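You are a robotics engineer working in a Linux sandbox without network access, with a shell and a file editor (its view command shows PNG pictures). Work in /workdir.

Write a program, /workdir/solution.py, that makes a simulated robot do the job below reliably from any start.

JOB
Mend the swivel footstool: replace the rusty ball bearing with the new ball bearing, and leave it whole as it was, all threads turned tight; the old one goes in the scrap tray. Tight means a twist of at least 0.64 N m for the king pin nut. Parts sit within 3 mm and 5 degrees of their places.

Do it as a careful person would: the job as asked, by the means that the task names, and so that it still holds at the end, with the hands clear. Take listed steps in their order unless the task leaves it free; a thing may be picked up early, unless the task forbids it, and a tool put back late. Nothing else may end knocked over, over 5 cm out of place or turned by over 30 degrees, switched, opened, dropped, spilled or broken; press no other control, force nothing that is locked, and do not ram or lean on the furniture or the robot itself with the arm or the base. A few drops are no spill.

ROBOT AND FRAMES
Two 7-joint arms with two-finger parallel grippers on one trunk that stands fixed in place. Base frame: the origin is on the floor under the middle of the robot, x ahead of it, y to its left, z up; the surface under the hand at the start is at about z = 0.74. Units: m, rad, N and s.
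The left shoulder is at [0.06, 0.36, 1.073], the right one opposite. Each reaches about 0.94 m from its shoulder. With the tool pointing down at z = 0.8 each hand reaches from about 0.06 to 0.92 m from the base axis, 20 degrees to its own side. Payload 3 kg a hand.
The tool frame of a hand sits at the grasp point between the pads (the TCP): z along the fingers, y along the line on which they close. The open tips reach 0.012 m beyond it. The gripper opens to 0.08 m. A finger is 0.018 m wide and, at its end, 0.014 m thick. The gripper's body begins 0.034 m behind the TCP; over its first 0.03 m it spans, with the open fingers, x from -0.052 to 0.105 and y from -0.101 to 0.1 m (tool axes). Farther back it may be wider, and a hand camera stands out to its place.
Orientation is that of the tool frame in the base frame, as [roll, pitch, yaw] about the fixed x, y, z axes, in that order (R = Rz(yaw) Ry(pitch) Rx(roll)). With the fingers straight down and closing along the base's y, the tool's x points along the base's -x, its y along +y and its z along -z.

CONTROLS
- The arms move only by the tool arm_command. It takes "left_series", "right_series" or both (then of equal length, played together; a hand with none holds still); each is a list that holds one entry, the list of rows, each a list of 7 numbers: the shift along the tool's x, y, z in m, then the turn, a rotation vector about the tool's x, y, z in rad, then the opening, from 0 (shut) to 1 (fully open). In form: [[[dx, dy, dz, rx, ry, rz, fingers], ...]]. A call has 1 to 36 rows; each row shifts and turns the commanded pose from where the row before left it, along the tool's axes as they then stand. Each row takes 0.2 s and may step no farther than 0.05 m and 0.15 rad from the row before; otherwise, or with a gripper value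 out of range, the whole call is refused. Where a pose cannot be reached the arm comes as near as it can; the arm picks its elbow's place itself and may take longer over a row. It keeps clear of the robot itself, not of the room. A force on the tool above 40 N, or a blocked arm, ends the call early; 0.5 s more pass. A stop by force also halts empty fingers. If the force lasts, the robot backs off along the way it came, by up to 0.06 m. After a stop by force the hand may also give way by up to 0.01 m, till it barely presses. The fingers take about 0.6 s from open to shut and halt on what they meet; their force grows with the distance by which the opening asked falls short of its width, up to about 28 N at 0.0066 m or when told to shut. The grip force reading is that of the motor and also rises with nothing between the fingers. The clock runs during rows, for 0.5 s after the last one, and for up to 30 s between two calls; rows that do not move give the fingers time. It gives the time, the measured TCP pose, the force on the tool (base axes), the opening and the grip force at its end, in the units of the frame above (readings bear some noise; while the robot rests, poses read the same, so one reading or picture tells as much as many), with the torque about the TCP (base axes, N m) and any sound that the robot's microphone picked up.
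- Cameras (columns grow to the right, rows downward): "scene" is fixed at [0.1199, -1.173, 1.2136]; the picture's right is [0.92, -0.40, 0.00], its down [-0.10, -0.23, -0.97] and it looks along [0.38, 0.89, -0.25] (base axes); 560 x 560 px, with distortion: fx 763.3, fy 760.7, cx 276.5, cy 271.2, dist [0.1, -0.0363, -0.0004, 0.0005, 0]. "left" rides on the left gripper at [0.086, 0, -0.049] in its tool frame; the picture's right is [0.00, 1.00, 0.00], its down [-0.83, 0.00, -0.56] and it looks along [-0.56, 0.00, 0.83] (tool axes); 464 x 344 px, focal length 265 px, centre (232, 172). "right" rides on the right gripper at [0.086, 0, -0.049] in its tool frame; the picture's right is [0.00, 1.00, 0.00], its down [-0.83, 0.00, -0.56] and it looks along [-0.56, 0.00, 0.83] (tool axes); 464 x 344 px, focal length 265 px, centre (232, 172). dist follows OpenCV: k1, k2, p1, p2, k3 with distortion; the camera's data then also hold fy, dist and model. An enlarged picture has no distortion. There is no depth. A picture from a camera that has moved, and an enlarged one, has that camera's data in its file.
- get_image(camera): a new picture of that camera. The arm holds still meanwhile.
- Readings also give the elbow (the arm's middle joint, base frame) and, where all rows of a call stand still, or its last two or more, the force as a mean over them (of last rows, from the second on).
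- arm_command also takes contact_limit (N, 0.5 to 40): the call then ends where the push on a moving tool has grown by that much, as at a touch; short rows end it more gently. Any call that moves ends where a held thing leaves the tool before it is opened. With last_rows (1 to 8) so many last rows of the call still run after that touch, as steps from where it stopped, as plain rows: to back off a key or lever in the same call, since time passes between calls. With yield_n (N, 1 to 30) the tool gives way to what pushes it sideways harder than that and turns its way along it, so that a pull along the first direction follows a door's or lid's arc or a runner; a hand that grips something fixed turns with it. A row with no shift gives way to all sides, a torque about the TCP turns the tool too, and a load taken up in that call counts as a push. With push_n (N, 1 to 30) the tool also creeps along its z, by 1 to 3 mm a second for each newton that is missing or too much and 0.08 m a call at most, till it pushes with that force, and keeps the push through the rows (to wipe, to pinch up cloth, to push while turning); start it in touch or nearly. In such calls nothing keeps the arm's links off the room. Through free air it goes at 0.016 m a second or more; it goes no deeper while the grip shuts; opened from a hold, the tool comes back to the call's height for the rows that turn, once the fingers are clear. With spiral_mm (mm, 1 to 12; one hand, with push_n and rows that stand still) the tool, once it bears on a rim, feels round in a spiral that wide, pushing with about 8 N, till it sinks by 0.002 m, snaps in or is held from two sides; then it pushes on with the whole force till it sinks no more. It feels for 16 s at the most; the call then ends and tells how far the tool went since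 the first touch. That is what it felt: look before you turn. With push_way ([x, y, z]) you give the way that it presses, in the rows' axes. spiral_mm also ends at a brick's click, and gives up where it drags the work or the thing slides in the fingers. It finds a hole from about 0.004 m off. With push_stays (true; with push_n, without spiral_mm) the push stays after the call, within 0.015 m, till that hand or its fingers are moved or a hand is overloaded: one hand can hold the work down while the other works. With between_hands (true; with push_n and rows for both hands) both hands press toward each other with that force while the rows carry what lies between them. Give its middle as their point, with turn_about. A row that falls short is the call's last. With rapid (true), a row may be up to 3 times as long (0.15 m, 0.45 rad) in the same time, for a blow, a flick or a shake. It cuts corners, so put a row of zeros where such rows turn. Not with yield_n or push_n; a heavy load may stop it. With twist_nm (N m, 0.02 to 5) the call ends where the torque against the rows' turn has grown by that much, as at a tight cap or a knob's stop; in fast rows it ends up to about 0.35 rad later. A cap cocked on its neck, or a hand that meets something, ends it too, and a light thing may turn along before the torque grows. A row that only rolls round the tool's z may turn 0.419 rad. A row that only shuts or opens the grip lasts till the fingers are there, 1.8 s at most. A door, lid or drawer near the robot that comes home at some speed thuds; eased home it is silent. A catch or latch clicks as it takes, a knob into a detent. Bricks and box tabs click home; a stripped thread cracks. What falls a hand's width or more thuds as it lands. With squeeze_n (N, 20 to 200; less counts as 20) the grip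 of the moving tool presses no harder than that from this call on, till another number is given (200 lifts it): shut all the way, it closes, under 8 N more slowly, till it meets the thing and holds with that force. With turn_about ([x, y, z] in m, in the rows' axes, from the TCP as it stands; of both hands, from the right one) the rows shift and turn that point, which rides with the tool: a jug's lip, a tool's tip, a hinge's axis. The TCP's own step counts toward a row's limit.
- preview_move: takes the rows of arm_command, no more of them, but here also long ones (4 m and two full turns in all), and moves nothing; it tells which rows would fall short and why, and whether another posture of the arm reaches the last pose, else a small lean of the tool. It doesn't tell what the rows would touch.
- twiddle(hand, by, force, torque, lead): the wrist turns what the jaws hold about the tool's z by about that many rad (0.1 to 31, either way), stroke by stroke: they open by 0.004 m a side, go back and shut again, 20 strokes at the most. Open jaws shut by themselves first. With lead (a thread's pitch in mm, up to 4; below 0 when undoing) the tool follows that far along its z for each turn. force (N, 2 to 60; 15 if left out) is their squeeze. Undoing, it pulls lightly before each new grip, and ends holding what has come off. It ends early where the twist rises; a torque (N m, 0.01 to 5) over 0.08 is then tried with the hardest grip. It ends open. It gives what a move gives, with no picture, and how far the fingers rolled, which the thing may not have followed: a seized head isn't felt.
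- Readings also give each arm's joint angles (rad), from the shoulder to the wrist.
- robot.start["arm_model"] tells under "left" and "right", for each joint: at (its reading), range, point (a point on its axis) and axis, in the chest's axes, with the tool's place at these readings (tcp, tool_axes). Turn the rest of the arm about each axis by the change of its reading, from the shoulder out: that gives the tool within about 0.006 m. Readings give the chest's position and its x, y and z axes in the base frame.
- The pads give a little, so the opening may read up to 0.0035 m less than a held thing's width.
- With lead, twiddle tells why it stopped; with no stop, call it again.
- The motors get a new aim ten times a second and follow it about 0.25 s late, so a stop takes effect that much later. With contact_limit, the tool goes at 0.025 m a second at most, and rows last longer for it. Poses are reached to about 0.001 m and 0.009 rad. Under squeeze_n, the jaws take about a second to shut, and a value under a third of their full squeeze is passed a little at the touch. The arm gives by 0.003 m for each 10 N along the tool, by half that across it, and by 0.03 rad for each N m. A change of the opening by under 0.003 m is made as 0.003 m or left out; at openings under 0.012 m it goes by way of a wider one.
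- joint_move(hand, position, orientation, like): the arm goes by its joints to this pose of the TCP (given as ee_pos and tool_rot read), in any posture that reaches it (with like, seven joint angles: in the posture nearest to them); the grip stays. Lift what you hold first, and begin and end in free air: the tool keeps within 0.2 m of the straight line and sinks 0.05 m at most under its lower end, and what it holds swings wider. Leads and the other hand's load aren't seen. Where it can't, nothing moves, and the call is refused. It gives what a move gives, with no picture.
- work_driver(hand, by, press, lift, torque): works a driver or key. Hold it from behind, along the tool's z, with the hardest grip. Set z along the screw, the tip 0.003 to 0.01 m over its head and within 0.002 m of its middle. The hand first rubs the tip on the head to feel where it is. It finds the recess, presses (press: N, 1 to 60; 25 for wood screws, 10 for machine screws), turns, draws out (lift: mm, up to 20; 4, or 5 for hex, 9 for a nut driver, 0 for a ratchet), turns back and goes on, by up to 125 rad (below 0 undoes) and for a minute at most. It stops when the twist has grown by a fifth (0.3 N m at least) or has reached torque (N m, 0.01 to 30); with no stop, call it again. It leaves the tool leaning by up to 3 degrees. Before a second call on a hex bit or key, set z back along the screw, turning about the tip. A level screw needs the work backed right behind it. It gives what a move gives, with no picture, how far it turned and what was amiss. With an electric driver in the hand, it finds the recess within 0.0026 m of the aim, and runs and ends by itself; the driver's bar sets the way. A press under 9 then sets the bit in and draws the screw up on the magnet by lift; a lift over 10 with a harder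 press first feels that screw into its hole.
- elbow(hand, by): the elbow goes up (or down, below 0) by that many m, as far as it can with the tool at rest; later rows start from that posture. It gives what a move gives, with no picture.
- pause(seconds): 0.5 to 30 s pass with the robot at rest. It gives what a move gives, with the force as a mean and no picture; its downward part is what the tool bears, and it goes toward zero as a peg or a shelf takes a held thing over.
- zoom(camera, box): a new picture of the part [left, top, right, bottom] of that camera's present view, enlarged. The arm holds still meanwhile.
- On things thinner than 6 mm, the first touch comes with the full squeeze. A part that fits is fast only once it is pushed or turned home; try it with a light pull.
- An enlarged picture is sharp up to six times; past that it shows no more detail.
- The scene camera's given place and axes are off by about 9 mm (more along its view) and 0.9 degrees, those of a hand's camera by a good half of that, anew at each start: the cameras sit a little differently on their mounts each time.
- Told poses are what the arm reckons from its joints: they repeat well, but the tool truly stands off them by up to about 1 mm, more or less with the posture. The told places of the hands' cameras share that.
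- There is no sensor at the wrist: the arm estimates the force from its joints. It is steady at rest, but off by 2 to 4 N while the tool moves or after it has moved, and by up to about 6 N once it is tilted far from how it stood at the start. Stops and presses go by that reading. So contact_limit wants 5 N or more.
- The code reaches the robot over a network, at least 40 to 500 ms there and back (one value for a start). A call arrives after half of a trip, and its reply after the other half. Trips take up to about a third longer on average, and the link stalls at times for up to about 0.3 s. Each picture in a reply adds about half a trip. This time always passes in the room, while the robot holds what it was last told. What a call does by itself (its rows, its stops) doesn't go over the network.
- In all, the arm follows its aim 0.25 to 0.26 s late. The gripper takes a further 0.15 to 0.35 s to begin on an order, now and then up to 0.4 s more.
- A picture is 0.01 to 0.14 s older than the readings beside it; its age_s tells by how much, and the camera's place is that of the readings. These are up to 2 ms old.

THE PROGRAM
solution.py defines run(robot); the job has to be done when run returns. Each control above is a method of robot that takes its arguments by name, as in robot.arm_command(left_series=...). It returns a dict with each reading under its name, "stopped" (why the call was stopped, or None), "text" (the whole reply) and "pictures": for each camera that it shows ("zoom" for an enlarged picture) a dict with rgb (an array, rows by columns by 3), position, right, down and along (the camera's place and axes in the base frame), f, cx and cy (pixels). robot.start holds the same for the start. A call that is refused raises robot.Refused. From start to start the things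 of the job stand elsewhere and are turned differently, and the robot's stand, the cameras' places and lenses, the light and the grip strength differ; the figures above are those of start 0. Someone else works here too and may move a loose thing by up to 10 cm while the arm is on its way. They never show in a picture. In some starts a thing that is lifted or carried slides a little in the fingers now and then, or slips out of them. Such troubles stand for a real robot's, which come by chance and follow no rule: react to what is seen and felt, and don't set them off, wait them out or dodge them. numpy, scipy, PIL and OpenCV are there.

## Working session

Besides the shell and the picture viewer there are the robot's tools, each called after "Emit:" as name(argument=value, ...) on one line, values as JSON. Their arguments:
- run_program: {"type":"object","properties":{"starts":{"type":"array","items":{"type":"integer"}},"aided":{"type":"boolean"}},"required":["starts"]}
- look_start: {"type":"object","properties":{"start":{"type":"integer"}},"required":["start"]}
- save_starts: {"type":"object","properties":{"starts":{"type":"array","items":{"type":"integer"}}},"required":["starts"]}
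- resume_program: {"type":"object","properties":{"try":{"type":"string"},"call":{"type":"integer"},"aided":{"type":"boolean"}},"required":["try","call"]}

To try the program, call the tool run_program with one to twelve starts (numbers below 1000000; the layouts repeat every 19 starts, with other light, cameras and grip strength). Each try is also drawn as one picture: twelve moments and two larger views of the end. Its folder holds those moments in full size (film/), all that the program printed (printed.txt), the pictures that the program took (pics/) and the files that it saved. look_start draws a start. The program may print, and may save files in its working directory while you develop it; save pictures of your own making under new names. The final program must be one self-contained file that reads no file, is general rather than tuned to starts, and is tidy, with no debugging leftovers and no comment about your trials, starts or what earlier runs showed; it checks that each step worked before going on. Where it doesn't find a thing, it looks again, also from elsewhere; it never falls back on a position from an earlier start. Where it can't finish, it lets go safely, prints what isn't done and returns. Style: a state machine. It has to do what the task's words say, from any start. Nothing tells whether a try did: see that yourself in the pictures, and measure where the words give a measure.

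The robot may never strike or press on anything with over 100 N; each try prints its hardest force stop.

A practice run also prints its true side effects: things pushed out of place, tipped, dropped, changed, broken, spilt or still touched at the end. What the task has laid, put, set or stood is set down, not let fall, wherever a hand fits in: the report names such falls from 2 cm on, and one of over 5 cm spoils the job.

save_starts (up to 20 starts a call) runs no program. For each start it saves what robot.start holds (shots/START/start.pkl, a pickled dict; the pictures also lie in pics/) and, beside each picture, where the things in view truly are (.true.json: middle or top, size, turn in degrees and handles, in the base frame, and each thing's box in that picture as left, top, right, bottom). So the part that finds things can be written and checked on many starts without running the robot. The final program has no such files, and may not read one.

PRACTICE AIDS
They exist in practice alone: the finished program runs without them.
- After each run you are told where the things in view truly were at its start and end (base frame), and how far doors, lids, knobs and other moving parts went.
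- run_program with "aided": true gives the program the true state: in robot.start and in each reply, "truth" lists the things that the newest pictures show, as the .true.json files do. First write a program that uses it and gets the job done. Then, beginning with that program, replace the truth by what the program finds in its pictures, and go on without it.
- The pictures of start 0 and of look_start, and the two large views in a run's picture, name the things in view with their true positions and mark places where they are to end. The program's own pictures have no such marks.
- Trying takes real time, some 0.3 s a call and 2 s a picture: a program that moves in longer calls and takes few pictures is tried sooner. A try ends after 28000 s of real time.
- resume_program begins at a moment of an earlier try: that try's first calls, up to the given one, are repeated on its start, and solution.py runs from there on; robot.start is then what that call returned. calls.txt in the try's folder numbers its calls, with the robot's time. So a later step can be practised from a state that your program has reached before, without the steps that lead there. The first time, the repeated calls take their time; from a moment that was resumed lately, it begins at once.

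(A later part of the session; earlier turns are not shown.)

Emit:
run_program(starts=[40,43,46,48,50,51,53,54,55,56,57,58], aided=true)

```text
start 40: the program ran to its end; ended at 1184 s after 581 calls; force stops 0; side effects: none; picture: runs/036_start40/film.png
truly, at the start (base frame, m): footstool base middle [0.785, 0.167, 0.812], turned -19.0 degrees; new ball bearing middle [0.701, -0.126, 0.745], turned -69.0 degrees; seat cross middle [0.785, 0.167, 0.871], turned -19.0 degrees; round wooden seat middle [0.785, 0.167, 0.886], turned -19.0 degrees; swivel scrap top [0.677, -0.242, 0.744], turned -90.0 degrees; spanner middle [0.556, -0.2, 0.745], turned -75.0 degrees; scrap tray middle [0.677, -0.242, 0.752], turned -90.0 degrees
truly, at the end (base frame, m): footstool base middle [0.784, 0.167, 0.812], turned -19.0 degrees; bearing ring middle [0.785, 0.167, 0.862], turned -18.0 degrees; seat cross middle [0.784, 0.167, 0.871], turned -20.0 degrees; round wooden seat middle [0.784, 0.167, 0.886], turned -19.0 degrees; king pin nut middle [0.784, 0.167, 0.88], turned 48.0 degrees; rusty ball bearing middle [0.674, -0.241, 0.749], turned -93.0 degrees; swivel scrap top [0.677, -0.242, 0.744], turned -90.0 degrees; spanner middle [0.555, -0.2, 0.745], turned -75.0 degrees
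Trying again, since the new bearing slipped out of the fingers.
Trying again, since the new bearing slipped out of the fingers.
The footstool is mended.

start 43: the program ran to its end; ended at 1165 s after 582 calls; force stops 0; side effects: none; picture: runs/036_start43/film.png
truly, at the start (base frame, m): footstool base middle [0.77, 0.299, 0.812], turned -82.0 degrees; new ball bearing middle [0.767, -0.019, 0.745], turned -123.0 degrees; bearing ring middle [0.77, 0.299, 0.862], turned -82.0 degrees; seat cross middle [0.77, 0.299, 0.871], turned -82.0 degrees; round wooden seat middle [0.77, 0.299, 0.886], turned -82.0 degrees; rusty ball bearing middle [0.77, 0.299, 0.853], turned -82.0 degrees; swivel scrap top [0.769, -0.163, 0.744], turned -115.0 degrees; spanner middle [0.618, -0.084, 0.745], turned -79.0 degrees; scrap tray middle [0.769, -0.163, 0.752], turned -115.0 degrees; leaflet middle [0.97, -0.129, 0.873], turned -94.0 degrees
truly, at the end (base frame, m): footstool base middle [0.769, 0.298, 0.812], turned -82.0 degrees; new ball bearing middle [0.769, 0.298, 0.853], turned -70.0 degrees; bearing ring middle [0.769, 0.298, 0.862], turned -75.0 degrees; seat cross middle [0.768, 0.298, 0.871], turned -81.0 degrees; round wooden seat middle [0.768, 0.298, 0.886], turned -82.0 degrees; king pin nut middle [0.769, 0.298, 0.88], turned 113.0 degrees; rusty ball bearing middle [0.767, -0.162, 0.749], turned -170.0 degrees; swivel scrap top [0.769, -0.163, 0.744], turned -115.0 degrees
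The footstool is mended.

start 46: the program ran to its end; ended at 1219 s after 612 calls; force stops 0; side effects: none; picture: runs/036_start46/film.png
truly, at the start (base frame, m): footstool base middle [0.589, 0.23, 0.812], turned -43.0 degrees; new ball bearing middle [0.599, -0.097, 0.745], turned -106.0 degrees; bearing ring middle [0.589, 0.23, 0.862], turned -43.0 degrees; seat cross middle [0.589, 0.23, 0.871], turned -43.0 degrees; round wooden seat middle [0.589, 0.23, 0.886], turned -43.0 degrees; rusty ball bearing middle [0.589, 0.23, 0.853], turned -43.0 degrees; swivel scrap top [0.645, -0.206, 0.744], turned -90.0 degrees; leaflet middle [0.834, -0.204, 0.873], turned -85.0 degrees; scrap tray middle [0.645, -0.206, 0.752], turned -90.0 degrees; spanner middle [0.507, -0.103, 0.745], turned -81.0 degrees
truly, at the end (base frame, m): footstool base middle [0.582, 0.238, 0.812], turned -39.0 degrees; new ball bearing middle [0.582, 0.239, 0.853], turned -89.0 degrees; bearing ring middle [0.582, 0.238, 0.862], turned -31.0 degrees; seat cross middle [0.582, 0.238, 0.871], turned -39.0 degrees; round wooden seat middle [0.581, 0.238, 0.886], turned -40.0 degrees; king pin nut middle [0.582, 0.238, 0.88], turned -135.0 degrees; rusty ball bearing middle [0.646, -0.207, 0.749], turned -109.0 degrees; swivel scrap top [0.645, -0.206, 0.744], turned -90.0 degrees
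Trying again, since the seat slipped out of the fingers.
Trying again, since the left arm fell short of its way.
The footstool is mended.

start 48: the program ran to its end; ended at 1189 s after 532 calls; force stops 0; side effects: none; picture: runs/036_start48/film.png
truly, at the start (base frame, m): footstool base middle [0.64, 0.352, 0.812], turned -121.0 degrees; new ball bearing middle [0.699, 0.08, 0.745], turned -105.0 degrees; seat cross middle [0.64, 0.352, 0.871], turned -121.0 degrees; round wooden seat middle [0.64, 0.352, 0.886], turned -121.0 degrees; king pin nut middle [0.64, 0.352, 0.88], turned -121.0 degrees; swivel scrap top [0.755, -0.107, 0.744], turned -104.0 degrees; spanner middle [0.579, 0.014, 0.745], turned -117.0 degrees
truly, at the end (base frame, m): footstool base middle [0.64, 0.352, 0.812], turned -120.0 degrees; bearing ring middle [0.64, 0.352, 0.862], turned -121.0 degrees; seat cross middle [0.64, 0.351, 0.871], turned -123.0 degrees; round wooden seat middle [0.64, 0.351, 0.886], turned -122.0 degrees; rusty ball bearing middle [0.756, -0.108, 0.749], turned 168.0 degrees; swivel scrap top [0.755, -0.107, 0.744], turned -104.0 degrees
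The footstool is mended.

start 50: the program ran to its end; ended at 1009 s after 483 calls; force stops 0; side effects: none; picture: runs/036_start50/film.png
truly, at the start (base frame, m): footstool base middle [0.683, 0.345, 0.812], turned -93.0 degrees; new ball bearing middle [0.755, 0.024, 0.745], turned -76.0 degrees; seat cross middle [0.683, 0.345, 0.871], turned -93.0 degrees; round wooden seat middle [0.683, 0.345, 0.886], turned -93.0 degrees; swivel scrap top [0.737, -0.114, 0.744], turned -110.0 degrees; spanner middle [0.59, 0.031, 0.745], turned -106.0 degrees
truly, at the end (base frame, m): footstool base middle [0.682, 0.346, 0.812], turned -92.0 degrees; bearing ring middle [0.682, 0.346, 0.862], turned -92.0 degrees; seat cross middle [0.682, 0.346, 0.871], turned -94.0 degrees; round wooden seat middle [0.682, 0.346, 0.886], turned -93.0 degrees; rusty ball bearing middle [0.7, 0.124, 0.745], turned -112.0 degrees; swivel scrap top [0.737, -0.114, 0.744], turned -110.0 degrees
Leaving a step undone, since there is no free place for the rusty bearing.
Not done: the rusty bearing is not in the tray.

start 51: the program ran to its end; ended at 1288 s after 628 calls; force stops 6, the hardest at 40 N; side effects: none; picture: runs/036_start51/film.png
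truly, at the start (base frame, m): footstool base middle [0.584, 0.256, 0.812], turned -39.0 degrees; new ball bearing middle [0.701, -0.005, 0.745], turned -67.0 degrees; bearing ring middle [0.584, 0.256, 0.862], turned -39.0 degrees; seat cross middle [0.584, 0.256, 0.871], turned -39.0 degrees; round wooden seat middle [0.584, 0.256, 0.886], turned -39.0 degrees; rusty ball bearing middle [0.584, 0.256, 0.853], turned -39.0 degrees; swivel scrap top [0.661, -0.246, 0.744], turned -98.0 degrees; spanner middle [0.487, -0.126, 0.745], turned -80.0 degrees
truly, at the end (base frame, m): footstool base middle [0.583, 0.257, 0.812], turned -38.0 degrees; new ball bearing middle [0.584, 0.256, 0.853], turned 27.0 degrees; bearing ring middle [0.584, 0.256, 0.862], turned -42.0 degrees; seat cross middle [0.584, 0.257, 0.871], turned -39.0 degrees; round wooden seat middle [0.584, 0.258, 0.886], turned -39.0 degrees; king pin nut middle [0.583, 0.257, 0.88], turned 169.0 degrees; rusty ball bearing middle [0.657, -0.247, 0.749], turned -128.0 degrees; swivel scrap top [0.661, -0.246, 0.744], turned -98.0 degrees
Trying again, since the spanner slipped out of the fingers.
Trying again, since the fingers missed the new bearing.
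Trying again, since the new bearing is not where it was.
Trying again, since the left arm was stopped: stopped in row 1 (left hand): the force on the tool passed its limit at 40 N (the readings are from after the stop); the commanded pose is now the measured one.
The footstool is mended.

start 53: the program ran to its end; ended at 1319 s after 584 calls; force stops 0; side effects: none; picture: runs/036_start53/film.png
truly, at the start (base frame, m): footstool base middle [0.797, 0.282, 0.812], turned 12.0 degrees; new ball bearing middle [0.764, 0.039, 0.745], turned -112.0 degrees; seat cross middle [0.797, 0.282, 0.871], turned 12.0 degrees; round wooden seat middle [0.797, 0.282, 0.886], turned 12.0 degrees; swivel scrap top [0.74, -0.116, 0.744], turned -108.0 degrees; scrap tray middle [0.74, -0.116, 0.752], turned -108.0 degrees; spanner middle [0.626, -0.05, 0.745], turned -94.0 degrees; leaflet middle [0.955, -0.123, 0.873], turned -96.0 degrees
truly, at the end (base frame, m): footstool base middle [0.797, 0.282, 0.812], turned 12.0 degrees; bearing ring middle [0.798, 0.282, 0.862], turned 10.0 degrees; seat cross middle [0.797, 0.282, 0.871], turned 13.0 degrees; round wooden seat middle [0.798, 0.282, 0.886], turned 13.0 degrees; king pin nut middle [0.797, 0.282, 0.88], turned 55.0 degrees; rusty ball bearing middle [0.742, -0.116, 0.749], turned -93.0 degrees; swivel scrap top [0.74, -0.116, 0.744], turned -108.0 degrees
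Trying again, since the spanner slipped out of the fingers.
The footstool is mended.

start 54: the program ran to its end; ended at 1314 s after 559 calls; force stops 15, the hardest at 44 N; side effects: none; picture: runs/036_start54/film.png
truly, at the start (base frame, m): footstool base middle [0.634, 0.318, 0.812], turned -50.0 degrees; new ball bearing middle [0.701, 0.044, 0.745], turned -82.0 degrees; seat cross middle [0.634, 0.318, 0.871], turned -50.0 degrees; round wooden seat middle [0.634, 0.318, 0.886], turned -50.0 degrees; king pin nut middle [0.634, 0.318, 0.88], turned -50.0 degrees; swivel scrap top [0.707, -0.099, 0.744], turned -91.0 degrees; spanner middle [0.551, -0.016, 0.745], turned -60.0 degrees; scrap tray middle [0.707, -0.099, 0.752], turned -91.0 degrees; leaflet middle [0.89, -0.139, 0.873], turned -88.0 degrees
truly, at the end (base frame, m): footstool base middle [0.633, 0.317, 0.812], turned -49.0 degrees; bearing ring middle [0.632, 0.318, 0.862], turned -56.0 degrees; seat cross middle [0.632, 0.318, 0.871], turned -65.0 degrees; round wooden seat middle [0.386, 0.59, 0.763], turned 35.0 degrees; king pin nut middle [0.633, 0.317, 0.88], turned 66.0 degrees; rusty ball bearing middle [0.708, -0.099, 0.749], turned -149.0 degrees; swivel scrap top [0.707, -0.099, 0.744], turned -91.0 degrees
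 are from after the stop); the commanded pose is now the measured one.
Trying again, since the left arm was stopped: stopped in row 3 (left hand): the force on the tool passed its limit at 40 N (the readings are from after the stop); the commanded pose is now the measured one.
Trying again, since the left arm was stopped: stopped in row 3 (left hand): the force on the tool passed its limit at 40 N (the readings are from after the stop); the commanded pose is now the measured one.
Trying again, since the left arm was stopped: stopped in row 3 (left hand): the force on the tool passed its limit at 40 N (the readings are from after the stop); the commanded pose is now the measured one.
Trying again, since the left arm was stopped: stopped in row 3 (left hand): the force on the tool passed its limit at 40 N (the readings are from after the stop); the commanded pose is now the measured one.
Trying again, since the left arm was stopped: stopped in row 3 (left hand): the force on the tool passed its limit at 40 N (the readings are from after the stop); the commanded pose is now the measured one.
Trying again, since the left arm was stopped: stopped in row 3 (left hand): the force on the tool passed its limit at 40 N (the readings are from after the stop); the commanded pose is now the measured one.
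Trying again, since the left arm was stopped: stopped in row 3 (left hand): the force on the tool passed its limit at 40 N (the readings are from after the stop); the commanded pose is now the measured one.
Trying again, since the left arm was stopped: stopped in row 3 (left hand): the force on the tool passed its limit at 40 N (the readings are from after the stop); the commanded pose is now the measured one.
Trying again, since the left arm was stopped: stopped in row 3 (left hand): the force on the tool passed its limit at 40 N (the readings are from after the stop); the commanded pose is now the measured one.
Trying again, since the left arm was stopped: stopped in row 3 (left hand): the force on the tool passed its limit at 40 N (the readings are from after the stop); the commanded pose is now the measured one.
Trying again, since the left arm was stopped: stopped in row 3 (left hand): the force on the tool passed its limit at 40 N (the readings are from after the stop); the commanded pose is now the measured one.
Leaving a step undone, since it does not come right.
Not done: the nut is not tightened; the spanner is not back in its place; the seat is not back on.

start 55: the program ran to its end; ended at 1059 s after 502 calls; force stops 0; side effects: none; picture: runs/036_start55/film.png
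truly, at the start (base frame, m): footstool base middle [0.719, 0.366, 0.812], turned -68.0 degrees; new ball bearing middle [0.792, 0.119, 0.745], turned -115.0 degrees; seat cross middle [0.719, 0.366, 0.871], turned -68.0 degrees; round wooden seat middle [0.719, 0.366, 0.886], turned -68.0 degrees; king pin nut middle [0.719, 0.366, 0.88], turned -68.0 degrees; swivel scrap top [0.726, -0.06, 0.744], turned -87.0 degrees; spanner middle [0.602, 0.021, 0.745], turned -102.0 degrees; scrap tray middle [0.726, -0.06, 0.752], turned -87.0 degrees
truly, at the end (base frame, m): footstool base middle [0.718, 0.368, 0.812], turned -68.0 degrees; bearing ring middle [0.719, 0.368, 0.862], turned -68.0 degrees; seat cross middle [0.718, 0.368, 0.871], turned -69.0 degrees; round wooden seat middle [0.719, 0.368, 0.886], turned -69.0 degrees; king pin nut middle [0.718, 0.368, 0.88], turned 2.0 degrees; rusty ball bearing middle [0.727, -0.06, 0.749], turned -137.0 degrees; swivel scrap top [0.726, -0.06, 0.744], turned -87.0 degrees
Trying again, since the cross slipped out of the fingers.
The footstool is mended.

start 56: the program ran to its end; ended at 1219 s after 646 calls; force stops 0; side effects: none; picture: runs/036_start56/film.png
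truly, at the start (base frame, m): footstool base middle [0.799, 0.236, 0.812], turned -6.0 degrees; new ball bearing middle [0.75, -0.055, 0.745], turned -107.0 degrees; seat cross middle [0.799, 0.236, 0.871], turned -6.0 degrees; round wooden seat middle [0.799, 0.236, 0.886], turned -6.0 degrees; king pin nut middle [0.799, 0.236, 0.88], turned -6.0 degrees; swivel scrap top [0.756, -0.232, 0.744], turned -105.0 degrees; spanner middle [0.618, -0.192, 0.745], turned -83.0 degrees
truly, at the end (base frame, m): footstool base middle [0.799, 0.236, 0.812], turned -6.0 degrees; bearing ring middle [0.8, 0.235, 0.862], turned -5.0 degrees; seat cross middle [0.8, 0.235, 0.871], turned -5.0 degrees; round wooden seat middle [0.8, 0.235, 0.886], turned -5.0 degrees; king pin nut middle [0.799, 0.236, 0.88], turned 110.0 degrees; rusty ball bearing middle [0.757, -0.233, 0.749], turned -97.0 degrees; swivel scrap top [0.756, -0.232, 0.744], turned -105.0 degrees
Trying again, since the rusty bearing slipped out of the fingers.
Trying again, since the rusty bearing slipped out of the fingers.
Trying again, since the cross is not where it was.
Trying again, since the spanner slipped out of the fingers.
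The footstool is mended.

start 57: the program ran to its end; ended at 1199 s after 632 calls; force stops 1, the hardest at 40 N; side effects: none; picture: runs/036_start57/film.png
truly, at the start (base frame, m): footstool base middle [0.582, 0.16, 0.812], turned -78.0 degrees; new ball bearing middle [0.629, -0.108, 0.745], turned -116.0 degrees; bearing ring middle [0.582, 0.16, 0.862], turned -78.0 degrees; seat cross middle [0.582, 0.16, 0.871], turned -78.0 degrees; round wooden seat middle [0.582, 0.16, 0.886], turned -78.0 degrees; rusty ball bearing middle [0.582, 0.16, 0.853], turned -78.0 degrees; swivel scrap top [0.64, -0.254, 0.744], turned -83.0 degrees; spanner middle [0.495, -0.21, 0.745], turned -111.0 degrees; scrap tray middle [0.64, -0.254, 0.752], turned -83.0 degrees; leaflet middle [0.823, -0.259, 0.873], turned -89.0 degrees
truly, at the end (base frame, m): footstool base middle [0.58, 0.162, 0.812], turned -77.0 degrees; new ball bearing middle [0.581, 0.162, 0.853], turned -137.0 degrees; bearing ring middle [0.581, 0.162, 0.862], turned -74.0 degrees; seat cross middle [0.58, 0.162, 0.871], turned -75.0 degrees; round wooden seat middle [0.58, 0.162, 0.886], turned -76.0 degrees; king pin nut middle [0.58, 0.162, 0.88], turned 103.0 degrees; rusty ball bearing middle [0.641, -0.254, 0.749], turned -138.0 degrees; swivel scrap top [0.64, -0.254, 0.744], turned -83.0 degrees; spanner middle [0.496, -0.21, 0.745], turned -110.0 degrees
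Trying again, since the right arm was stopped: stopped in row 11 (right hand): the force on the tool passed its limit at 40 N (the readings are from after the stop); the commanded pose is now the measured one.
The footstool is mended.

start 58: the program ran to its end; ended at 1213 s after 581 calls; force stops 0; side effects: none; picture: runs/036_start58/film.png
truly, at the start (base frame, m): footstool base middle [0.572, 0.247, 0.812], turned 5.0 degrees; new ball bearing middle [0.743, 0.01, 0.745], turned -92.0 degrees; seat cross middle [0.572, 0.247, 0.871], turned 5.0 degrees; round wooden seat middle [0.572, 0.247, 0.886], turned 5.0 degrees; king pin nut middle [0.572, 0.247, 0.88], turned 5.0 degrees; swivel scrap top [0.715, -0.127, 0.744], turned -86.0 degrees; spanner middle [0.587, -0.032, 0.745], turned -85.0 degrees
truly, at the end (base frame, m): footstool base middle [0.57, 0.244, 0.812], turned 5.0 degrees; bearing ring middle [0.571, 0.244, 0.862], turned -6.0 degrees; seat cross middle [0.571, 0.244, 0.871], turned -85.0 degrees; round wooden seat middle [0.571, 0.243, 0.886], turned 5.0 degrees; king pin nut middle [0.57, 0.244, 0.88], turned 109.0 degrees; rusty ball bearing middle [0.714, -0.126, 0.749], turned -60.0 degrees; swivel scrap top [0.715, -0.127, 0.744], turned -86.0 degrees
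The footstool is mended.
```

```bash
cd /workdir; for r in runs/036_*; do echo "== $r"; grep -E "SETBACK|STOP|SHORT|REACH|STUCK|twists|strokes|jaw off|slid |SOUND|ELBOW" $r/log.txt | cut -c1-230 | head -30; done
```

```text
== runs/036_start40
 207.1 p46 strokes [(20, 45)] failed 0
 211.8 p47 strokes [(20, 45)] failed 0
 224.1 p49 jaw offset [1.02 0.54 1.16] turn -0.0
 254.6 p49 twists [0.   0.94 1.31 1.39 1.24 0.97 0.73 0.52 0.31 0.07 0.08 0.1  0.14 0.08 0.09] to 45.0° right [-3.4 -4.9 33. ] widths [0.  0.2 0.2 0.2 0.2 0.2 0.2 0.  0.  0.  0.  0.  0.  0. ]
 255.6 p50 slid [-1.04  1.02]
 494.4 p57 left STOP it has come off its thread and is still held (784.3 167.4 900.3|92.9° t0.2) [-0.4 -1.   0.4]
 654.3 p73 right STOP stopped in row 9 (right hand): the held thing left the tool; the commanded pose is now the measured one (494.1 -13.0 936.3|36.7° t0.2) [ 0.7  0.7 -1.3]
 654.3 p73 SOUND ['heard: thud']
 654.3 p73 SETBACK the new bearing slipped out of the fingers 
 675.1 p76 left STOP stopped in row 3 (left hand): the held thing left the tool; the commanded pose is now the measured one (522.1 -28.5 871.4|-45.0° t0.4) [-0.2 -0.8  0.6]
 675.1 p76 SETBACK the new bearing slipped out of the fingers 
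 998.7 p98 left STOP the twist at the wrist rose to the torque asked for (785.0 166.9 889.8|-32.2° t0.1) [ 0.4 -1.   0.9]
1019.5 p102 strokes [(40, -28)] failed 0
1024.2 p103 strokes [(39, -30)] failed 0
1037.8 p105 jaw offset [-0.08  1.2  -0.09] turn -0.3
1059.6 p105 twists [0.   0.55 0.76 0.94 1.06 1.12 0.98 1.58] to 17.2° right [ 0.8  4.1 33.6] widths [0.  0.2 0.2 0.2 0.2 0.2 0.2]
1061.0 p106 slid [0.38 1.18]
1077.6 p107 jaw offset [ 1.18  0.93 -0.1 ] turn -1.7
== runs/036_start43
 204.9 p47 strokes [(12, 45), (72, 13)] failed 0
 210.3 p48 strokes [(11, 45), (71, 13)] failed 0
 226.8 p50 jaw offset [ 1.36  1.29 -0.35] turn -0.4
 256.1 p50 twists [ 0.    0.57  1.34  1.13  1.11  1.12  0.9   0.81  0.37  0.03  0.06  0.23  0.16  0.01 -0.02] to 45.0° right [ 0.3 -3.4 32.6] widths [0.  0.1 0.1 0.1 0.1 0.1 0.  0.  0.  0.  0.  0.  0.  0. ]
 257.8 p51 slid [-1.26  2.07]
 493.5 p58 left STOP it has come off its thread and is still held (768.9 299.2 901.9|107.8° t0.5) [-0.3 -1.1 -1.8]
 978.3 p96 left STOP the twist at the wrist rose to the torque asked for (768.8 298.7 888.8|-82.7° t0.3) [ 0.6 -1.1  0.1]
1002.0 p100 strokes [(43, -50)] failed 0
1005.5 p101 strokes [(42, -50)] failed 0
1020.0 p103 jaw offset [-0.19  1.47 -0.22] turn -0.3
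1044.7 p103 twists [0.   0.54 0.88 0.69 0.85 0.9  1.12 0.99 1.3  1.45] to 20.6° right [ 4.2  5.7 31.9] widths [0. 0. 0. 0. 0. 0. 0. 0. 0.]
1045.9 p104 slid [0.14 1.58]
1062.1 p105 jaw offset [-0.35  1.75  0.46] turn -2.4
== runs/036_start46
  94.7 p30 left STOP stopped in row 7 (left hand): the held thing left the tool; the commanded pose is now the measured one (588.7 230.0 928.0|-41.8° t0.3) [-0.5  2.4 -0.5]
  94.7 p30 SETBACK the seat slipped out of the fingers 
 231.7 p49 strokes [(46, 25), (-14, 45)] failed 0
 239.4 p50 strokes [(46, 25), (-14, 45)] failed 0
 253.8 p52 jaw offset [-0.25  1.72  0.37] turn -0.6
 272.1 p52 REACH left (563.3 309.2 892.1|106.1° t1.6) (570.6 311.0 893.0|101.6° t1.8) ['row 1 (row 1: the arm would meet the other arm; short by 0.005 m and 0.052 rad)']
 272.9 p52 REACH left (558.6 307.5 892.1|109.6° t1.6) (570.6 311.0 893.0|101.6° t1.7) ['row 1 (row 1: the arm would meet the other arm; short by 0.005 m and 0.052 rad)']
 272.9 p52 SHORT left (558.6 307.5 892.1|109.6° t1.6) (570.6 311.0 893.0|101.6° t1.7) [0.374, 0.194, -0.269, 2.346, 0.038, 0.618, 1.852]
 277.5 p52 SETBACK the left arm fell short of its way 
 282.3 p53 strokes [(47, 25), (-13, 45)] failed 1
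 291.3 p55 strokes [(55, 18), (-5, 45)] failed 1
 308.8 p57 jaw offset [ 0.86  0.76 -0.43] turn -0.6
 338.4 p57 twists [0.   1.1  1.2  1.26 0.98 0.68 0.56 0.36 0.18 0.07 0.21 0.21 0.17 0.07 0.16] to 45.0° right [-3.9 -3.9 35.2] widths [0.  0.4 0.4 0.4 0.4 0.4 0.  0.  0.  0.  0.  0.  0.  0. ]
 339.4 p58 slid [-2.37  2.32]
 593.5 p67 left STOP it has come off its thread and is still held (581.7 239.8 899.9|126.9° t0.4) [-1.5  0.9  0. ]
 697.5 p78 ELBOW left 0.191 (358.4 448.4 1062.6|0.3° t0.4) [0.469, -0.974, -0.668, 2.744, -0.567, 1.299, 0.223]
 698.6 p78 ELBOW left 0.191 (360.6 449.9 1060.4|-0.3° t0.4) [0.476, -0.956, -0.681, 2.733, -0.564, 1.299, 0.209]
1028.6 p102 left STOP the twist at the wrist rose to the torque asked for (582.3 238.2 889.0|-30.1° t0.1) [-1.3  0.9  1.6]
1047.3 p106 strokes [(23, -50), (-37, -14)] failed 0
1051.3 p107 strokes [(23, -50), (-37, -14)] failed 0
1064.6 p109 jaw offset [1.41 0.79 0.02] turn -0.3
1086.3 p109 twists [0.   0.39 0.53 0.67 0.81 0.84 0.76 1.22 1.35] to 22.3° right [-1.6  0.5 34.3] widths [0. 0. 0. 0. 0. 0. 0. 0.]
1087.7 p110 slid [0.12 1.66]
1102.4 p110 ELBOW right -0.277 (359.0 -449.4 1060.8|0.0° t0.3) [0.791, -1.23, -0.876, 2.7, -0.81, 1.532, 0.456]
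1103.4 p110 ELBOW right -0.276 (360.3 -449.8 1059.8|0.0° t0.3) [0.787, -1.23, -0.878, 2.704, -0.819, 1.524, 0.456]
1107.5 p111 jaw offset [0.9  1.33 0.73] turn -3.6
== runs/036_start48
 200.3 p44 strokes [(23, 45), (-37, 45)] failed 0
 206.0 p45 strokes [(23, 45), (-37, 45)] failed 0
 224.3 p47 jaw offset [-0.23  1.48 -0.22] turn -0.3
 257.8 p47 twists [0.   0.8  1.27 1.65 1.48 1.26 0.89 0.68 0.43 0.14 0.06 0.2  0.36 0.01 0.08] to 45.0° right [-2.4 -5.7 34.2] widths [0.  0.  0.  0.4 0.  0.  0.  0.  0.  0.  0.  0.  0.  0. ]
 259.0 p48 slid [-2.18  1.28]
 497.5 p55 left STOP it has come off its thread and is still held (639.4 353.1 900.0|132.1° t0.6) [ 4.3  0.5 -0.9]
 634.0 p66 ELBOW left 0.192 (357.7 447.9 1060.6|-0.1° t0.1) [0.473, -0.976, -0.675, 2.745, -0.569, 1.297, 0.218]
1016.6 p90 left STOP the twist at the wrist rose to the torque asked for (640.8 351.4 888.3|-18.9° t0.0) [ 0.4 -0.2  0. ]
1041.2 p94 strokes [(-24, -28), (36, -50)] failed 0
1046.0 p95 strokes [(-24, -28), (36, -50)] failed 0
1064.2 p97 jaw offset [ 1.29  1.13 -0.03] turn -0.6
1091.8 p97 twists [0.   0.23 0.81 0.64 0.69 1.2  1.   1.23 1.09 1.35] to 22.3° right [-4.8 -1.7 33.6] widths [0. 0. 0. 0. 0. 0. 0. 0. 0.]
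1093.4 p98 slid [1.03 0.7 ]
1113.2 p99 jaw offset [1.26 0.98 0.21] turn -2.9
== runs/036_start50
 163.9 p44 strokes [(55, 27), (-5, 45)] failed 0
 168.5 p45 strokes [(54, 29), (-6, 45)] failed 0
 193.5 p47 jaw offset [-0.18  0.85  0.6 ] turn -0.9
 218.0 p47 twists [0.   1.07 1.47 1.51 1.41 1.01 0.98 0.67 0.39 0.36] to 28.8° right [-4.2 -5.5 31.9] widths [0.  0.3 0.3 0.3 0.3 0.3 0.  0.  0. ]
 219.0 p48 slid [-1.44  0.39]
 453.8 p55 left STOP it has come off its thread and is still held (682.1 346.5 900.0|133.3° t0.6) [-0.3  1.1 -1.2]
 550.2 p64 STUCK there is no free place for the rusty bearing
 852.3 p84 left STOP the twist at the wrist rose to the torque asked for (681.8 346.5 890.9|-79.5° t0.7) [-0.6  0.3  0.2]
 876.9 p88 strokes [(-21, -30), (39, -50)] failed 0
 881.3 p89 strokes [(-21, -30), (39, -50)] failed 0
 895.8 p91 jaw offset [ 0.96  1.03 -0.36] turn -0.8
 918.3 p91 twists [0.   0.38 0.7  0.79 0.98 1.13 1.08 1.29 1.35] to 20.6° right [-4.1 -1.1 32.5] widths [0.  0.  0.  0.  0.3 0.3 0.3 0.3]
 919.7 p92 slid [1.04 0.74]
 938.7 p93 jaw offset [ 1.12  0.85 -0.01] turn -2.8
== runs/036_start51
 177.1 p43 right STOP stopped in row 12 (right hand): the held thing left the tool; the commanded pose is now the measured one (460.8 17.7 936.0|-167.9° t0.1) [ 2.7 -2.   0. ]
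 177.1 p43 SOUND ['heard: thud']
 177.1 p43 SETBACK the spanner slipped out of the fingers 
 211.7 p48 strokes [(48, 25), (-12, 45)] failed 0
 220.6 p49 strokes [(48, 25), (-12, 45)] failed 0
 240.7 p51 jaw offset [-0.1   1.73 -0.31] turn -0.4
 264.3 p51 twists [0.   0.8  1.13 1.45 1.36 1.04 0.8  0.7  0.62] to 25.2° right [-1.4 -6.3 34.2] widths [0.  0.  0.  0.2 0.  0.  0.  0. ]
 265.4 p52 slid [-1.46  0.93]
 276.1 p53 strokes [(47, 23), (-13, 45)] failed 0
 283.7 p54 strokes [(-50, 45), (10, 45)] failed 0
 299.9 p56 jaw offset [1.72 0.55 0.  ] turn -0.2
 330.2 p56 twists [0.   0.59 0.63 0.42 0.37 0.37 0.5  0.56 0.33 0.26 0.21 0.42 0.13 0.31 0.39] to 45.0° right [ 3.5  1.9 34.1] widths [0. 0. 0. 0. 0. 0. 0. 0. 0. 0. 0. 0. 0. 0.]
 331.3 p57 slid [0.32 1.09]
 344.5 p57 ELBOW right -0.230 (357.5 -447.9 1059.2|-0.2° t0.2) [0.604, -1.072, -0.773, 2.735, -0.672, 1.377, 0.321]
 345.6 p57 ELBOW right -0.228 (360.4 -449.8 1060.1|-0.2° t0.4) [0.609, -1.056, -0.775, 2.724, -0.675, 1.375, 0.319]
 571.5 p64 left STOP it has come off its thread and is still held (583.1 255.9 900.5|125.6° t0.7) [-0.2  0.6 -0.5]
 688.1 p75 ELBOW left 0.177 (359.4 448.7 1060.5|-0.2° t0.1) [0.419, -0.935, -0.635, 2.747, -0.525, 1.264, 0.175]
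 747.0 p80 SETBACK the fingers missed the new bearing 
 755.3 p81 SETBACK the new bearing is not where it was 
 854.1 p92 left STOP stopped in row 3 (left hand): the force on the tool passed its limit at 40 N (the readings are from after the stop); the commanded pose is now the mea (340.6 170.3 754.6|-124.1° t0.0) [ 1.5 -0.4  1.6]
 854.7 p92 left STOP stopped in row 1 (left hand): the force on the tool passed its limit at 40 N (the readings are from after the stop); the commanded pose is now the mea (340.3 170.6 754.5|-124.1° t0.1) [-3.1 -0.1  2.1]
 856.0 p92 left STOP stopped in row 1 (left hand): the force on the tool passed its limit at 40 N (the readings are from after the stop); the commanded pose is now the mea (340.6 170.4 754.6|-124.1° t0.0) [-5.3  1.9  3.6]
 858.2 p92 left STOP stopped in row 1 (left hand): the force on the tool passed its limit at 40 N (the readings are from after the stop); the commanded pose is now the mea (341.0 170.0 754.5|-124.1° t0.0) [ 0.1 -0.3  1.9]
 859.5 p92 left STOP stopped in row 1 (left hand): the force on the tool passed its limit at 40 N (the readings are from after the stop); the commanded pose is now the mea (341.4 169.8 757.6|-124.2° t0.0) [ 2.7 -1.5  2.4]
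 861.2 p92 left STOP stopped in row 1 (left hand): the force on the tool passed its limit at 40 N (the readings are from after the stop); the commanded pose is now the mea (340.8 170.3 754.7|-124.2° t0.1) [-0.4  0.8 -2.5]
 861.2 p92 SETBACK the left arm was stopped: stopped in row 1 (left hand): the force on the tool passed its limit at 40 N (the readings are from after the stop); the commanded pose is now the measured one 
1091.9 p103 left STOP the twist at the wrist rose to the torque asked for (583.6 256.0 890.6|-90.2° t0.1) [-1.1  0.2  1.5]
1116.0 p107 strokes [(-31, -20), (29, -50)] failed 0
1119.7 p108 strokes [(-32, -20), (28, -50)] failed 0
1133.8 p110 jaw offset [1.52 0.58 1.15] turn 0.3
== runs/036_start53
 235.0 p46 strokes [(49, 34)] failed 0
 240.7 p47 strokes [(49, 36)] failed 0
 261.8 p49 jaw offset [-0.51  1.31  0.85] turn 0.0
 291.4 p49 twists [0.   0.91 1.27 1.12 0.91 0.93 0.72 0.38 0.15 0.02 0.2  0.17] to 36.0° right [ 0.3 -1.2 32.4] widths [0. 0. 0. 0. 0. 0. 0. 0. 0. 0. 0.]
 292.6 p50 slid [-1.4   0.65]
 541.5 p57 left STOP it has come off its thread and is still held (797.3 281.5 899.6|106.1° t0.6) [2.1 0.2 0.1]
1018.6 p90 left STOP the twist at the wrist rose to the torque asked for (797.5 282.3 890.7|-24.9° t0.6) [0.4 0.9 1. ]
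1043.3 p94 strokes [(41, -34)] failed 0
1047.5 p95 strokes [(41, -34)] failed 0
1072.7 p97 jaw offset [-0.63  0.76  0.46] turn -0.1
1103.0 p97 twists [0.   0.48 0.86 1.   1.06 1.06 1.15 1.13 1.34] to 17.2° right [ 1.5  4.2 33.3] widths [0. 0. 0. 0. 0. 0. 0. 0.]
1104.4 p98 slid [-0.41  0.65]
1124.5 p99 jaw offset [1.07 1.27 0.43] turn -2.6
1130.4 p99 left STOP stopped in row 17 (left hand): the held thing left the tool; the commanded pose is now the measured one (460.0 5.2 936.3|-41.6° t1.9) [1.7 0.  0.3]
1130.4 p99 SOUND ['heard: thud']
1130.4 p99 SETBACK the spanner slipped out of the fingers 
== runs/036_start54
 195.3 p44 strokes [(36, 43), (-24, 45)] failed 0
 206.8 p45 strokes [(36, 43), (-24, 45)] failed 0
 223.4 p47 jaw offset [-0.32  1.6  -0.44] turn -0.8
 254.1 p47 twists [0.   0.34 1.46 1.46 1.3  0.91 0.98 0.68 0.55 0.37 0.19 0.12 0.18 0.12] to 43.2° right [-0.8 -3.7 32.2] widths [0. 0. 0. 0. 0. 0. 0. 0. 0. 0. 0. 0. 0.]
 255.3 p48 slid [-1.77  0.81]
 496.8 p55 left STOP it has come off its thread and is still held (633.1 318.1 900.1|128.2° t0.7) [ 1.4  1.1 -2. ]
 620.9 p66 ELBOW left 0.207 (362.3 448.9 1061.7|-0.1° t0.1) [0.541, -0.997, -0.724, 2.726, -0.613, 1.326, 0.26]
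 983.6 p90 left STOP the twist at the wrist rose to the torque asked for (633.8 317.2 889.7|-21.2° t0.2) [-0.4  0.1 -1.9]
1008.0 p94 strokes [(-24, -26), (36, -50)] failed 0
1012.3 p95 strokes [(-24, -26), (36, -50)] failed 0
1031.2 p97 jaw offset [ 0.64  0.87 -0.53] turn -0.0
1050.7 p97 left STOP stopped in row 2 (left hand): the held thing left the tool; the commanded pose is now the measured one (716.8 341.5 892.7|14.2° t0.6) [ 0.5 -0.3 -1.4]
1050.7 p97 SETBACK the spanner slipped out of the fingers 
1106.7 p99 SHORT left (770.4 320.8 864.2|26.2° t0.3) (771.5 321.8 811.4|26.2° t0.3) [-0.117, 0.848, 0.209, 1.497, -0.209, 0.815, 0.625]
1106.7 p99 SETBACK the left arm fell short of its way 
1128.2 p99 SHORT left (770.4 321.6 879.1|26.7° t0.2) (768.4 321.4 814.6|26.5° t0.1) [-0.106, 0.833, 0.197, 1.513, -0.201, 0.813, 0.628]
1128.2 p99 SETBACK the left arm fell short of its way 
1147.9 p99 SHORT left (770.1 321.0 887.2|26.6° t0.1) (767.9 320.4 814.9|26.2° t0.1) [-0.079, 0.827, 0.164, 1.515, -0.168, 0.815, 0.606]
1147.9 p99 SETBACK the left arm fell short of its way 
1169.1 p99 SHORT left (770.4 321.3 887.1|26.3° t0.3) (770.2 321.4 810.5|26.2° t0.3) [-0.054, 0.841, 0.134, 1.496, -0.134, 0.819, 0.585]
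1169.1 p99 SETBACK the left arm fell short of its way 
1201.1 p101 left STOP stopped in row 3 (left hand): the force on the tool passed its limit at 40 N (the readings are from after the stop); the commanded pose is now the mea (756.3 335.1 827.6|177.9° t0.8) [ 2.  -1.2  2. ]
1201.1 p101 SETBACK the left arm was stopped: stopped in row 3 (left hand): the force on the tool passed its limit at 40 N (the readings are from after the stop); the commanded pose is now the measured one 
1208.6 p101 left STOP stopped in row 3 (left hand): the force on the tool passed its limit at 40 N (the readings are from after the stop); the commanded pose is now the mea (756.9 336.0 827.6|178.0° t0.5) [ 1.  -0.5  2.8]
1208.6 p101 SETBACK the left arm was stopped: stopped in row 3 (left hand): the force on the tool passed its limit at 40 N (the readings are from after the stop); the commanded pose is now the measured one 
1216.3 p101 left STOP stopped in row 3 (left hand): the force on the tool passed its limit at 40 N (the readings are from after the stop); the commanded pose is now the mea (756.8 336.3 827.8|178.0° t0.3) [-0.7 -0.2  4.5]
1216.3 p101 SETBACK the left arm was stopped: stopped in row 3 (left hand): the force on the tool passed its limit at 40 N (the readings are from after the stop); the commanded pose is now the measured one 
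1223.8 p101 left STOP stopped in row 4 (left hand): the force on the tool passed its limit at 44 N (the readings are from after the stop); the commanded pose is now the mea (758.5 335.8 827.4|177.8° t0.6) [-0.1  0.3  4.9]
1223.8 p101 SETBACK the left arm was stopped: stopped in row 4 (left hand): the force on the tool passed its limit at 44 N (the readings are from after the stop); the commanded pose is now the measured one 
1231.3 p101 left STOP stopped in row 3 (left hand): the force on the tool passed its limit at 40 N (the readings are from after the stop); the commanded pose is now the mea (756.9 335.8 827.7|177.9° t0.6) [ 0.3 -0.7  5.7]
== runs/036_start55
 173.6 p44 strokes [(21, 45), (-39, 45)] failed 0
 178.8 p45 strokes [(21, 45), (-39, 45)] failed 0
 193.6 p47 jaw offset [0.86 0.99 0.29] turn -0.1
 223.7 p47 twists [0.   0.48 1.36 1.29 1.36 1.03 0.85 0.76 0.46 0.34 0.14 0.18 0.13 0.15 0.09] to 45.0° right [ 0.8 -1.3 32.6] widths [0.  0.  0.2 0.  0.  0.  0.  0.  0.  0.  0.  0.  0.  0. ]
 224.7 p48 slid [-1.52  1.42]
 458.8 p55 left STOP it has come off its thread and is still held (717.7 368.6 901.5|123.2° t0.4) [-0.9 -1.1 -0.5]
 713.3 p79 left STOP stopped in row 13 (left hand): the held thing left the tool; the commanded pose is now the measured one (719.1 368.3 950.0|8.5° t0.2) [-1.2 -0.4  0.1]
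 713.3 p79 SETBACK the cross slipped out of the fingers 
 900.0 p86 left STOP the twist at the wrist rose to the torque asked for (718.1 368.4 888.7|-77.4° t0.5) [ 0.  -0.2  0.4]
 924.9 p90 strokes [(-12, -38), (48, -50)] failed 0
 929.5 p91 strokes [(-13, -38), (47, -50)] failed 0
 944.5 p93 jaw offset [0.82 0.94 0.66] turn -0.4
 968.4 p93 twists [0.   0.37 0.73 0.9  0.93 0.94 1.08 1.25 1.24] to 18.9° right [-1.  -0.4 33.1] widths [0.  0.  0.  0.  0.  0.  0.  0.2]
 969.8 p94 slid [0.63 0.9 ]
 989.2 p95 jaw offset [ 1.25 -0.26  1.47] turn -3.2
== runs/036_start56
 201.0 p46 strokes [(31, 45)] failed 0
 205.8 p47 strokes [(31, 45)] failed 0
 219.6 p49 jaw offset [1.24 0.44 0.08] turn -0.1
 247.6 p49 twists [0.   0.99 1.5  1.45 1.21 1.12 0.89 0.44 0.42 0.29 0.1  0.13 0.16 0.1  0.13] to 45.0° right [-1.6 -6.3 31.6] widths [0.  0.2 0.2 0.2 0.2 0.2 0.  0.  0.  0.  0.  0.  0.  0. ]
 248.6 p50 slid [-1.51  1.42]
 480.3 p57 left STOP it has come off its thread and is still held (799.1 236.8 900.5|95.9° t0.5) [0.6 0.3 0.2]
 599.4 p69 right STOP stopped in row 8 (right hand): the held thing left the tool; the commanded pose is now the measured one (627.7 -129.8 936.2|11.8° t0.2) [ 1.2  1.4 -1.2]
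 599.4 p69 SOUND ['heard: thud']
 599.4 p69 SETBACK the rusty bearing slipped out of the fingers 
 616.8 p72 right STOP stopped in row 6 (right hand): the held thing left the tool; the commanded pose is now the measured one (600.0 -108.7 936.5|29.7° t0.4) [ 0.2  0.8 -0.9]
 616.8 p72 SOUND ['heard: thud']
 616.8 p72 SETBACK the rusty bearing slipped out of the fingers 
 750.5 p90 SETBACK the cross is not where it was 
 990.5 p104 left STOP the twist at the wrist rose to the torque asked for (799.0 235.9 889.5|-86.9° t0.2) [ 1.  -0.6 -0.1]
1009.6 p107 left STOP stopped in row 9 (left hand): the held thing left the tool; the commanded pose is now the measured one (806.6 471.9 784.1|9.8° t0.2) [ 0.7 -0.8  0.1]
1009.6 p107 SETBACK the spanner slipped out of the fingers 
1061.3 p115 strokes [(43, -30)] failed 0
1065.3 p116 strokes [(43, -32)] failed 0
1078.1 p118 jaw offset [-0.19  0.99 -0.33] turn -0.4
1101.5 p118 twists [0.   0.06 0.67 0.77 0.95 0.94 1.1  1.13 1.25 1.37] to 22.3° right [ 1.9  1.2 33.3] widths [0.  0.  0.  0.  0.  0.2 0.2 0.2 0.2]
1103.7 p119 slid [0.13 0.71]
1120.2 p120 jaw offset [0.81 0.96 1.39] turn -4.1
== runs/036_start57
 197.4 p47 strokes [(-46, 45), (14, 45)] failed 0
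 201.3 p48 strokes [(-46, 45), (14, 45)] failed 0
 216.3 p50 jaw offset [ 1.88 -0.62 -0.26] turn -0.3
 242.7 p50 twists [0.   0.44 1.53 1.59 1.54 1.2  1.09 0.89 0.68 0.49 0.29 0.28 0.22 0.21 0.27] to 45.0° right [ 5.9  4.2 32.9] widths [0.  0.7 0.7 0.7 1.1 0.7 0.7 0.4 0.4 0.  0.  0.  0.  0. ]
 243.7 p51 slid [-0.78  3.23]
 476.2 p58 left STOP it has come off its thread and is still held (580.2 162.5 899.7|80.8° t0.5) [-0.7  0.1  0.1]
 895.0 p93 left STOP the twist at the wrist rose to the torque asked for (580.2 161.9 890.2|-56.3° t0.1) [-0.9 -1.3  1.2]
1002.7 p109 strokes [(-36, -16), (24, -50)] failed 0
1007.0 p110 strokes [(24, -50), (-36, -14)] failed 0
1023.0 p112 jaw offset [-0.31  1.62  0.28] turn 0.2
1027.1 p112 ELBOW right 0.203 (467.9 47.6 959.7|44.8° t38.0) [-0.923, -0.696, 1.78, 2.32, 1.763, 0.454, -1.236]
1028.4 p112 ELBOW right 0.215 (525.5 104.3 899.2|44.8° t37.9) [-1.239, -0.935, 2.014, 2.03, 1.869, 0.527, -1.208]
1030.6 p112 ELBOW right 0.217 (525.6 103.8 889.6|44.9° t38.0) [-1.25, -0.955, 2.028, 2.023, 1.901, 0.527, -1.227]
1033.4 p112 right STOP stopped in row 11 (right hand): the force on the tool passed its limit at 40 N (the readings are from after the stop); the commanded pose is now the m (525.6 103.0 888.7|44.9° t39.0) [-1.2  1.   5.6]
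1033.4 p112 ELBOW right 0.218 (525.6 103.0 888.7|44.9° t39.0) [-1.246, -0.962, 2.025, 2.026, 1.943, 0.529, -1.257]
1037.9 p112 SETBACK the right arm was stopped: stopped in row 11 (right hand): the force on the tool passed its limit at 40 N (the readings are from after the stop); the commanded pose is now the measured one 
1039.3 p112 ELBOW right 0.218 (526.9 103.5 896.7|44.8° t38.9) [-1.239, -0.951, 2.012, 2.03, 1.915, 0.531, -1.239]
1040.8 p112 ELBOW right 0.187 (420.1 -1.5 967.0|44.8° t38.9) [-0.628, -0.593, 1.566, 2.522, 1.84, 0.379, -1.354]
1041.8 p113 strokes [(-36, -16), (24, -50)] failed 1
1048.8 p114 strokes [(-36, -16), (24, -50)] failed 1
1061.9 p116 jaw offset [ 1.24  0.96 -0.32] turn -0.3
1067.7 p116 ELBOW right 0.218 (470.7 47.2 959.4|44.7° t37.8) [-0.913, -0.768, 1.752, 2.318, 1.777, 0.513, -1.211]
1068.6 p116 ELBOW right 0.217 (468.8 47.4 961.1|45.2° t38.4) [-0.904, -0.761, 1.745, 2.323, 1.792, 0.511, -1.234]
1070.0 p116 ELBOW right 0.223 (525.6 102.9 898.1|44.9° t37.9) [-1.216, -0.977, 1.983, 2.035, 1.887, 0.562, -1.196]
1072.1 p116 ELBOW right 0.224 (525.2 103.4 889.5|45.0° t38.0) [-1.225, -0.993, 1.995, 2.03, 1.915, 0.562, -1.21]
1074.8 p116 ELBOW right 0.225 (524.8 102.4 887.1|44.9° t38.8) [-1.227, -1.0, 1.998, 2.03, 1.953, 0.559, -1.239]
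1076.0 p116 ELBOW right 0.226 (524.8 102.3 887.3|44.9° t38.7) [-1.225, -1.0, 1.998, 2.03, 1.95, 0.559, -1.236]
1077.0 p116 ELBOW right 0.226 (524.8 102.3 887.2|44.9° t38.8) [-1.225, -1.0, 1.998, 2.03, 1.955, 0.559, -1.239]
1085.7 p116 twists [0.   0.38 0.91 1.06 0.99 1.03 1.02 1.22 1.25] to 17.2° right [ 1.   4.3 35.3] widths [0.  0.  0.  0.  0.  0.  0.4 0.4]
1087.1 p117 slid [0.15 1.48]
== runs/036_start58
 202.2 p45 ELBOW right -0.172 (361.8 -450.1 1060.6|0.1° t0.1) [0.408, -0.916, -0.63, 2.74, -0.511, 1.257, 0.162]
 218.0 p47 strokes [(30, 41), (-30, 45)] failed 0
 223.6 p48 strokes [(30, 41), (-30, 45)] failed 0
 256.8 p50 jaw offset [0.7  1.11 2.74] turn -0.3
 287.5 p50 twists [0.   0.36 1.57 1.48 1.33 1.17 0.97 0.8  0.65 0.38 0.38 0.36 0.43 0.28] to 41.4° right [-3.3 -5.8 32.5] widths [0.  0.  0.4 0.4 0.  0.  0.  0.  0.  0.  0.  0.  0. ]
 289.4 p51 slid [-2.82 -0.51]
 302.1 p51 ELBOW right -0.237 (362.1 -450.6 1060.3|0.3° t0.1) [0.644, -1.077, -0.801, 2.714, -0.698, 1.395, 0.332]
 303.2 p51 ELBOW right -0.236 (360.4 -449.8 1060.2|-0.2° t0.2) [0.637, -1.08, -0.794, 2.721, -0.696, 1.395, 0.34]
 529.0 p58 left STOP it has come off its thread and is still held (571.9 243.8 900.6|120.8° t0.4) [ 1.   0.6 -0.6]
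 998.3 p93 left STOP the twist at the wrist rose to the torque asked for (571.9 243.8 888.6|-30.2° t0.1) [ 0.8  0.5 -0.3]
1022.4 p97 strokes [(-33, -18), (27, -50)] failed 0
1026.0 p98 strokes [(-34, -18), (26, -50)] failed 0
1051.9 p100 jaw offset [ 0.51  1.11 -0.01] turn -0.6
1075.4 p100 twists [0.   0.41 0.8  0.97 1.02 1.09 1.13 1.21 1.27] to 18.0° right [-6.  -3.2 33.4] widths [0. 0. 0. 0. 0. 0. 0. 0.]
1076.9 p101 slid [-0.02  0.67]
1090.5 p101 ELBOW right -0.235 (358.5 -448.8 1059.0|-0.3° t0.3) [0.627, -1.079, -0.789, 2.726, -0.686, 1.391, 0.337]
1091.6 p101 ELBOW right -0.235 (360.2 -450.6 1060.0|0.2° t0.3) [0.627, -1.079, -0.789, 2.724, -0.695, 1.388, 0.326]
1096.2 p102 jaw offset [1.27 0.97 0.24] turn -3.7
```

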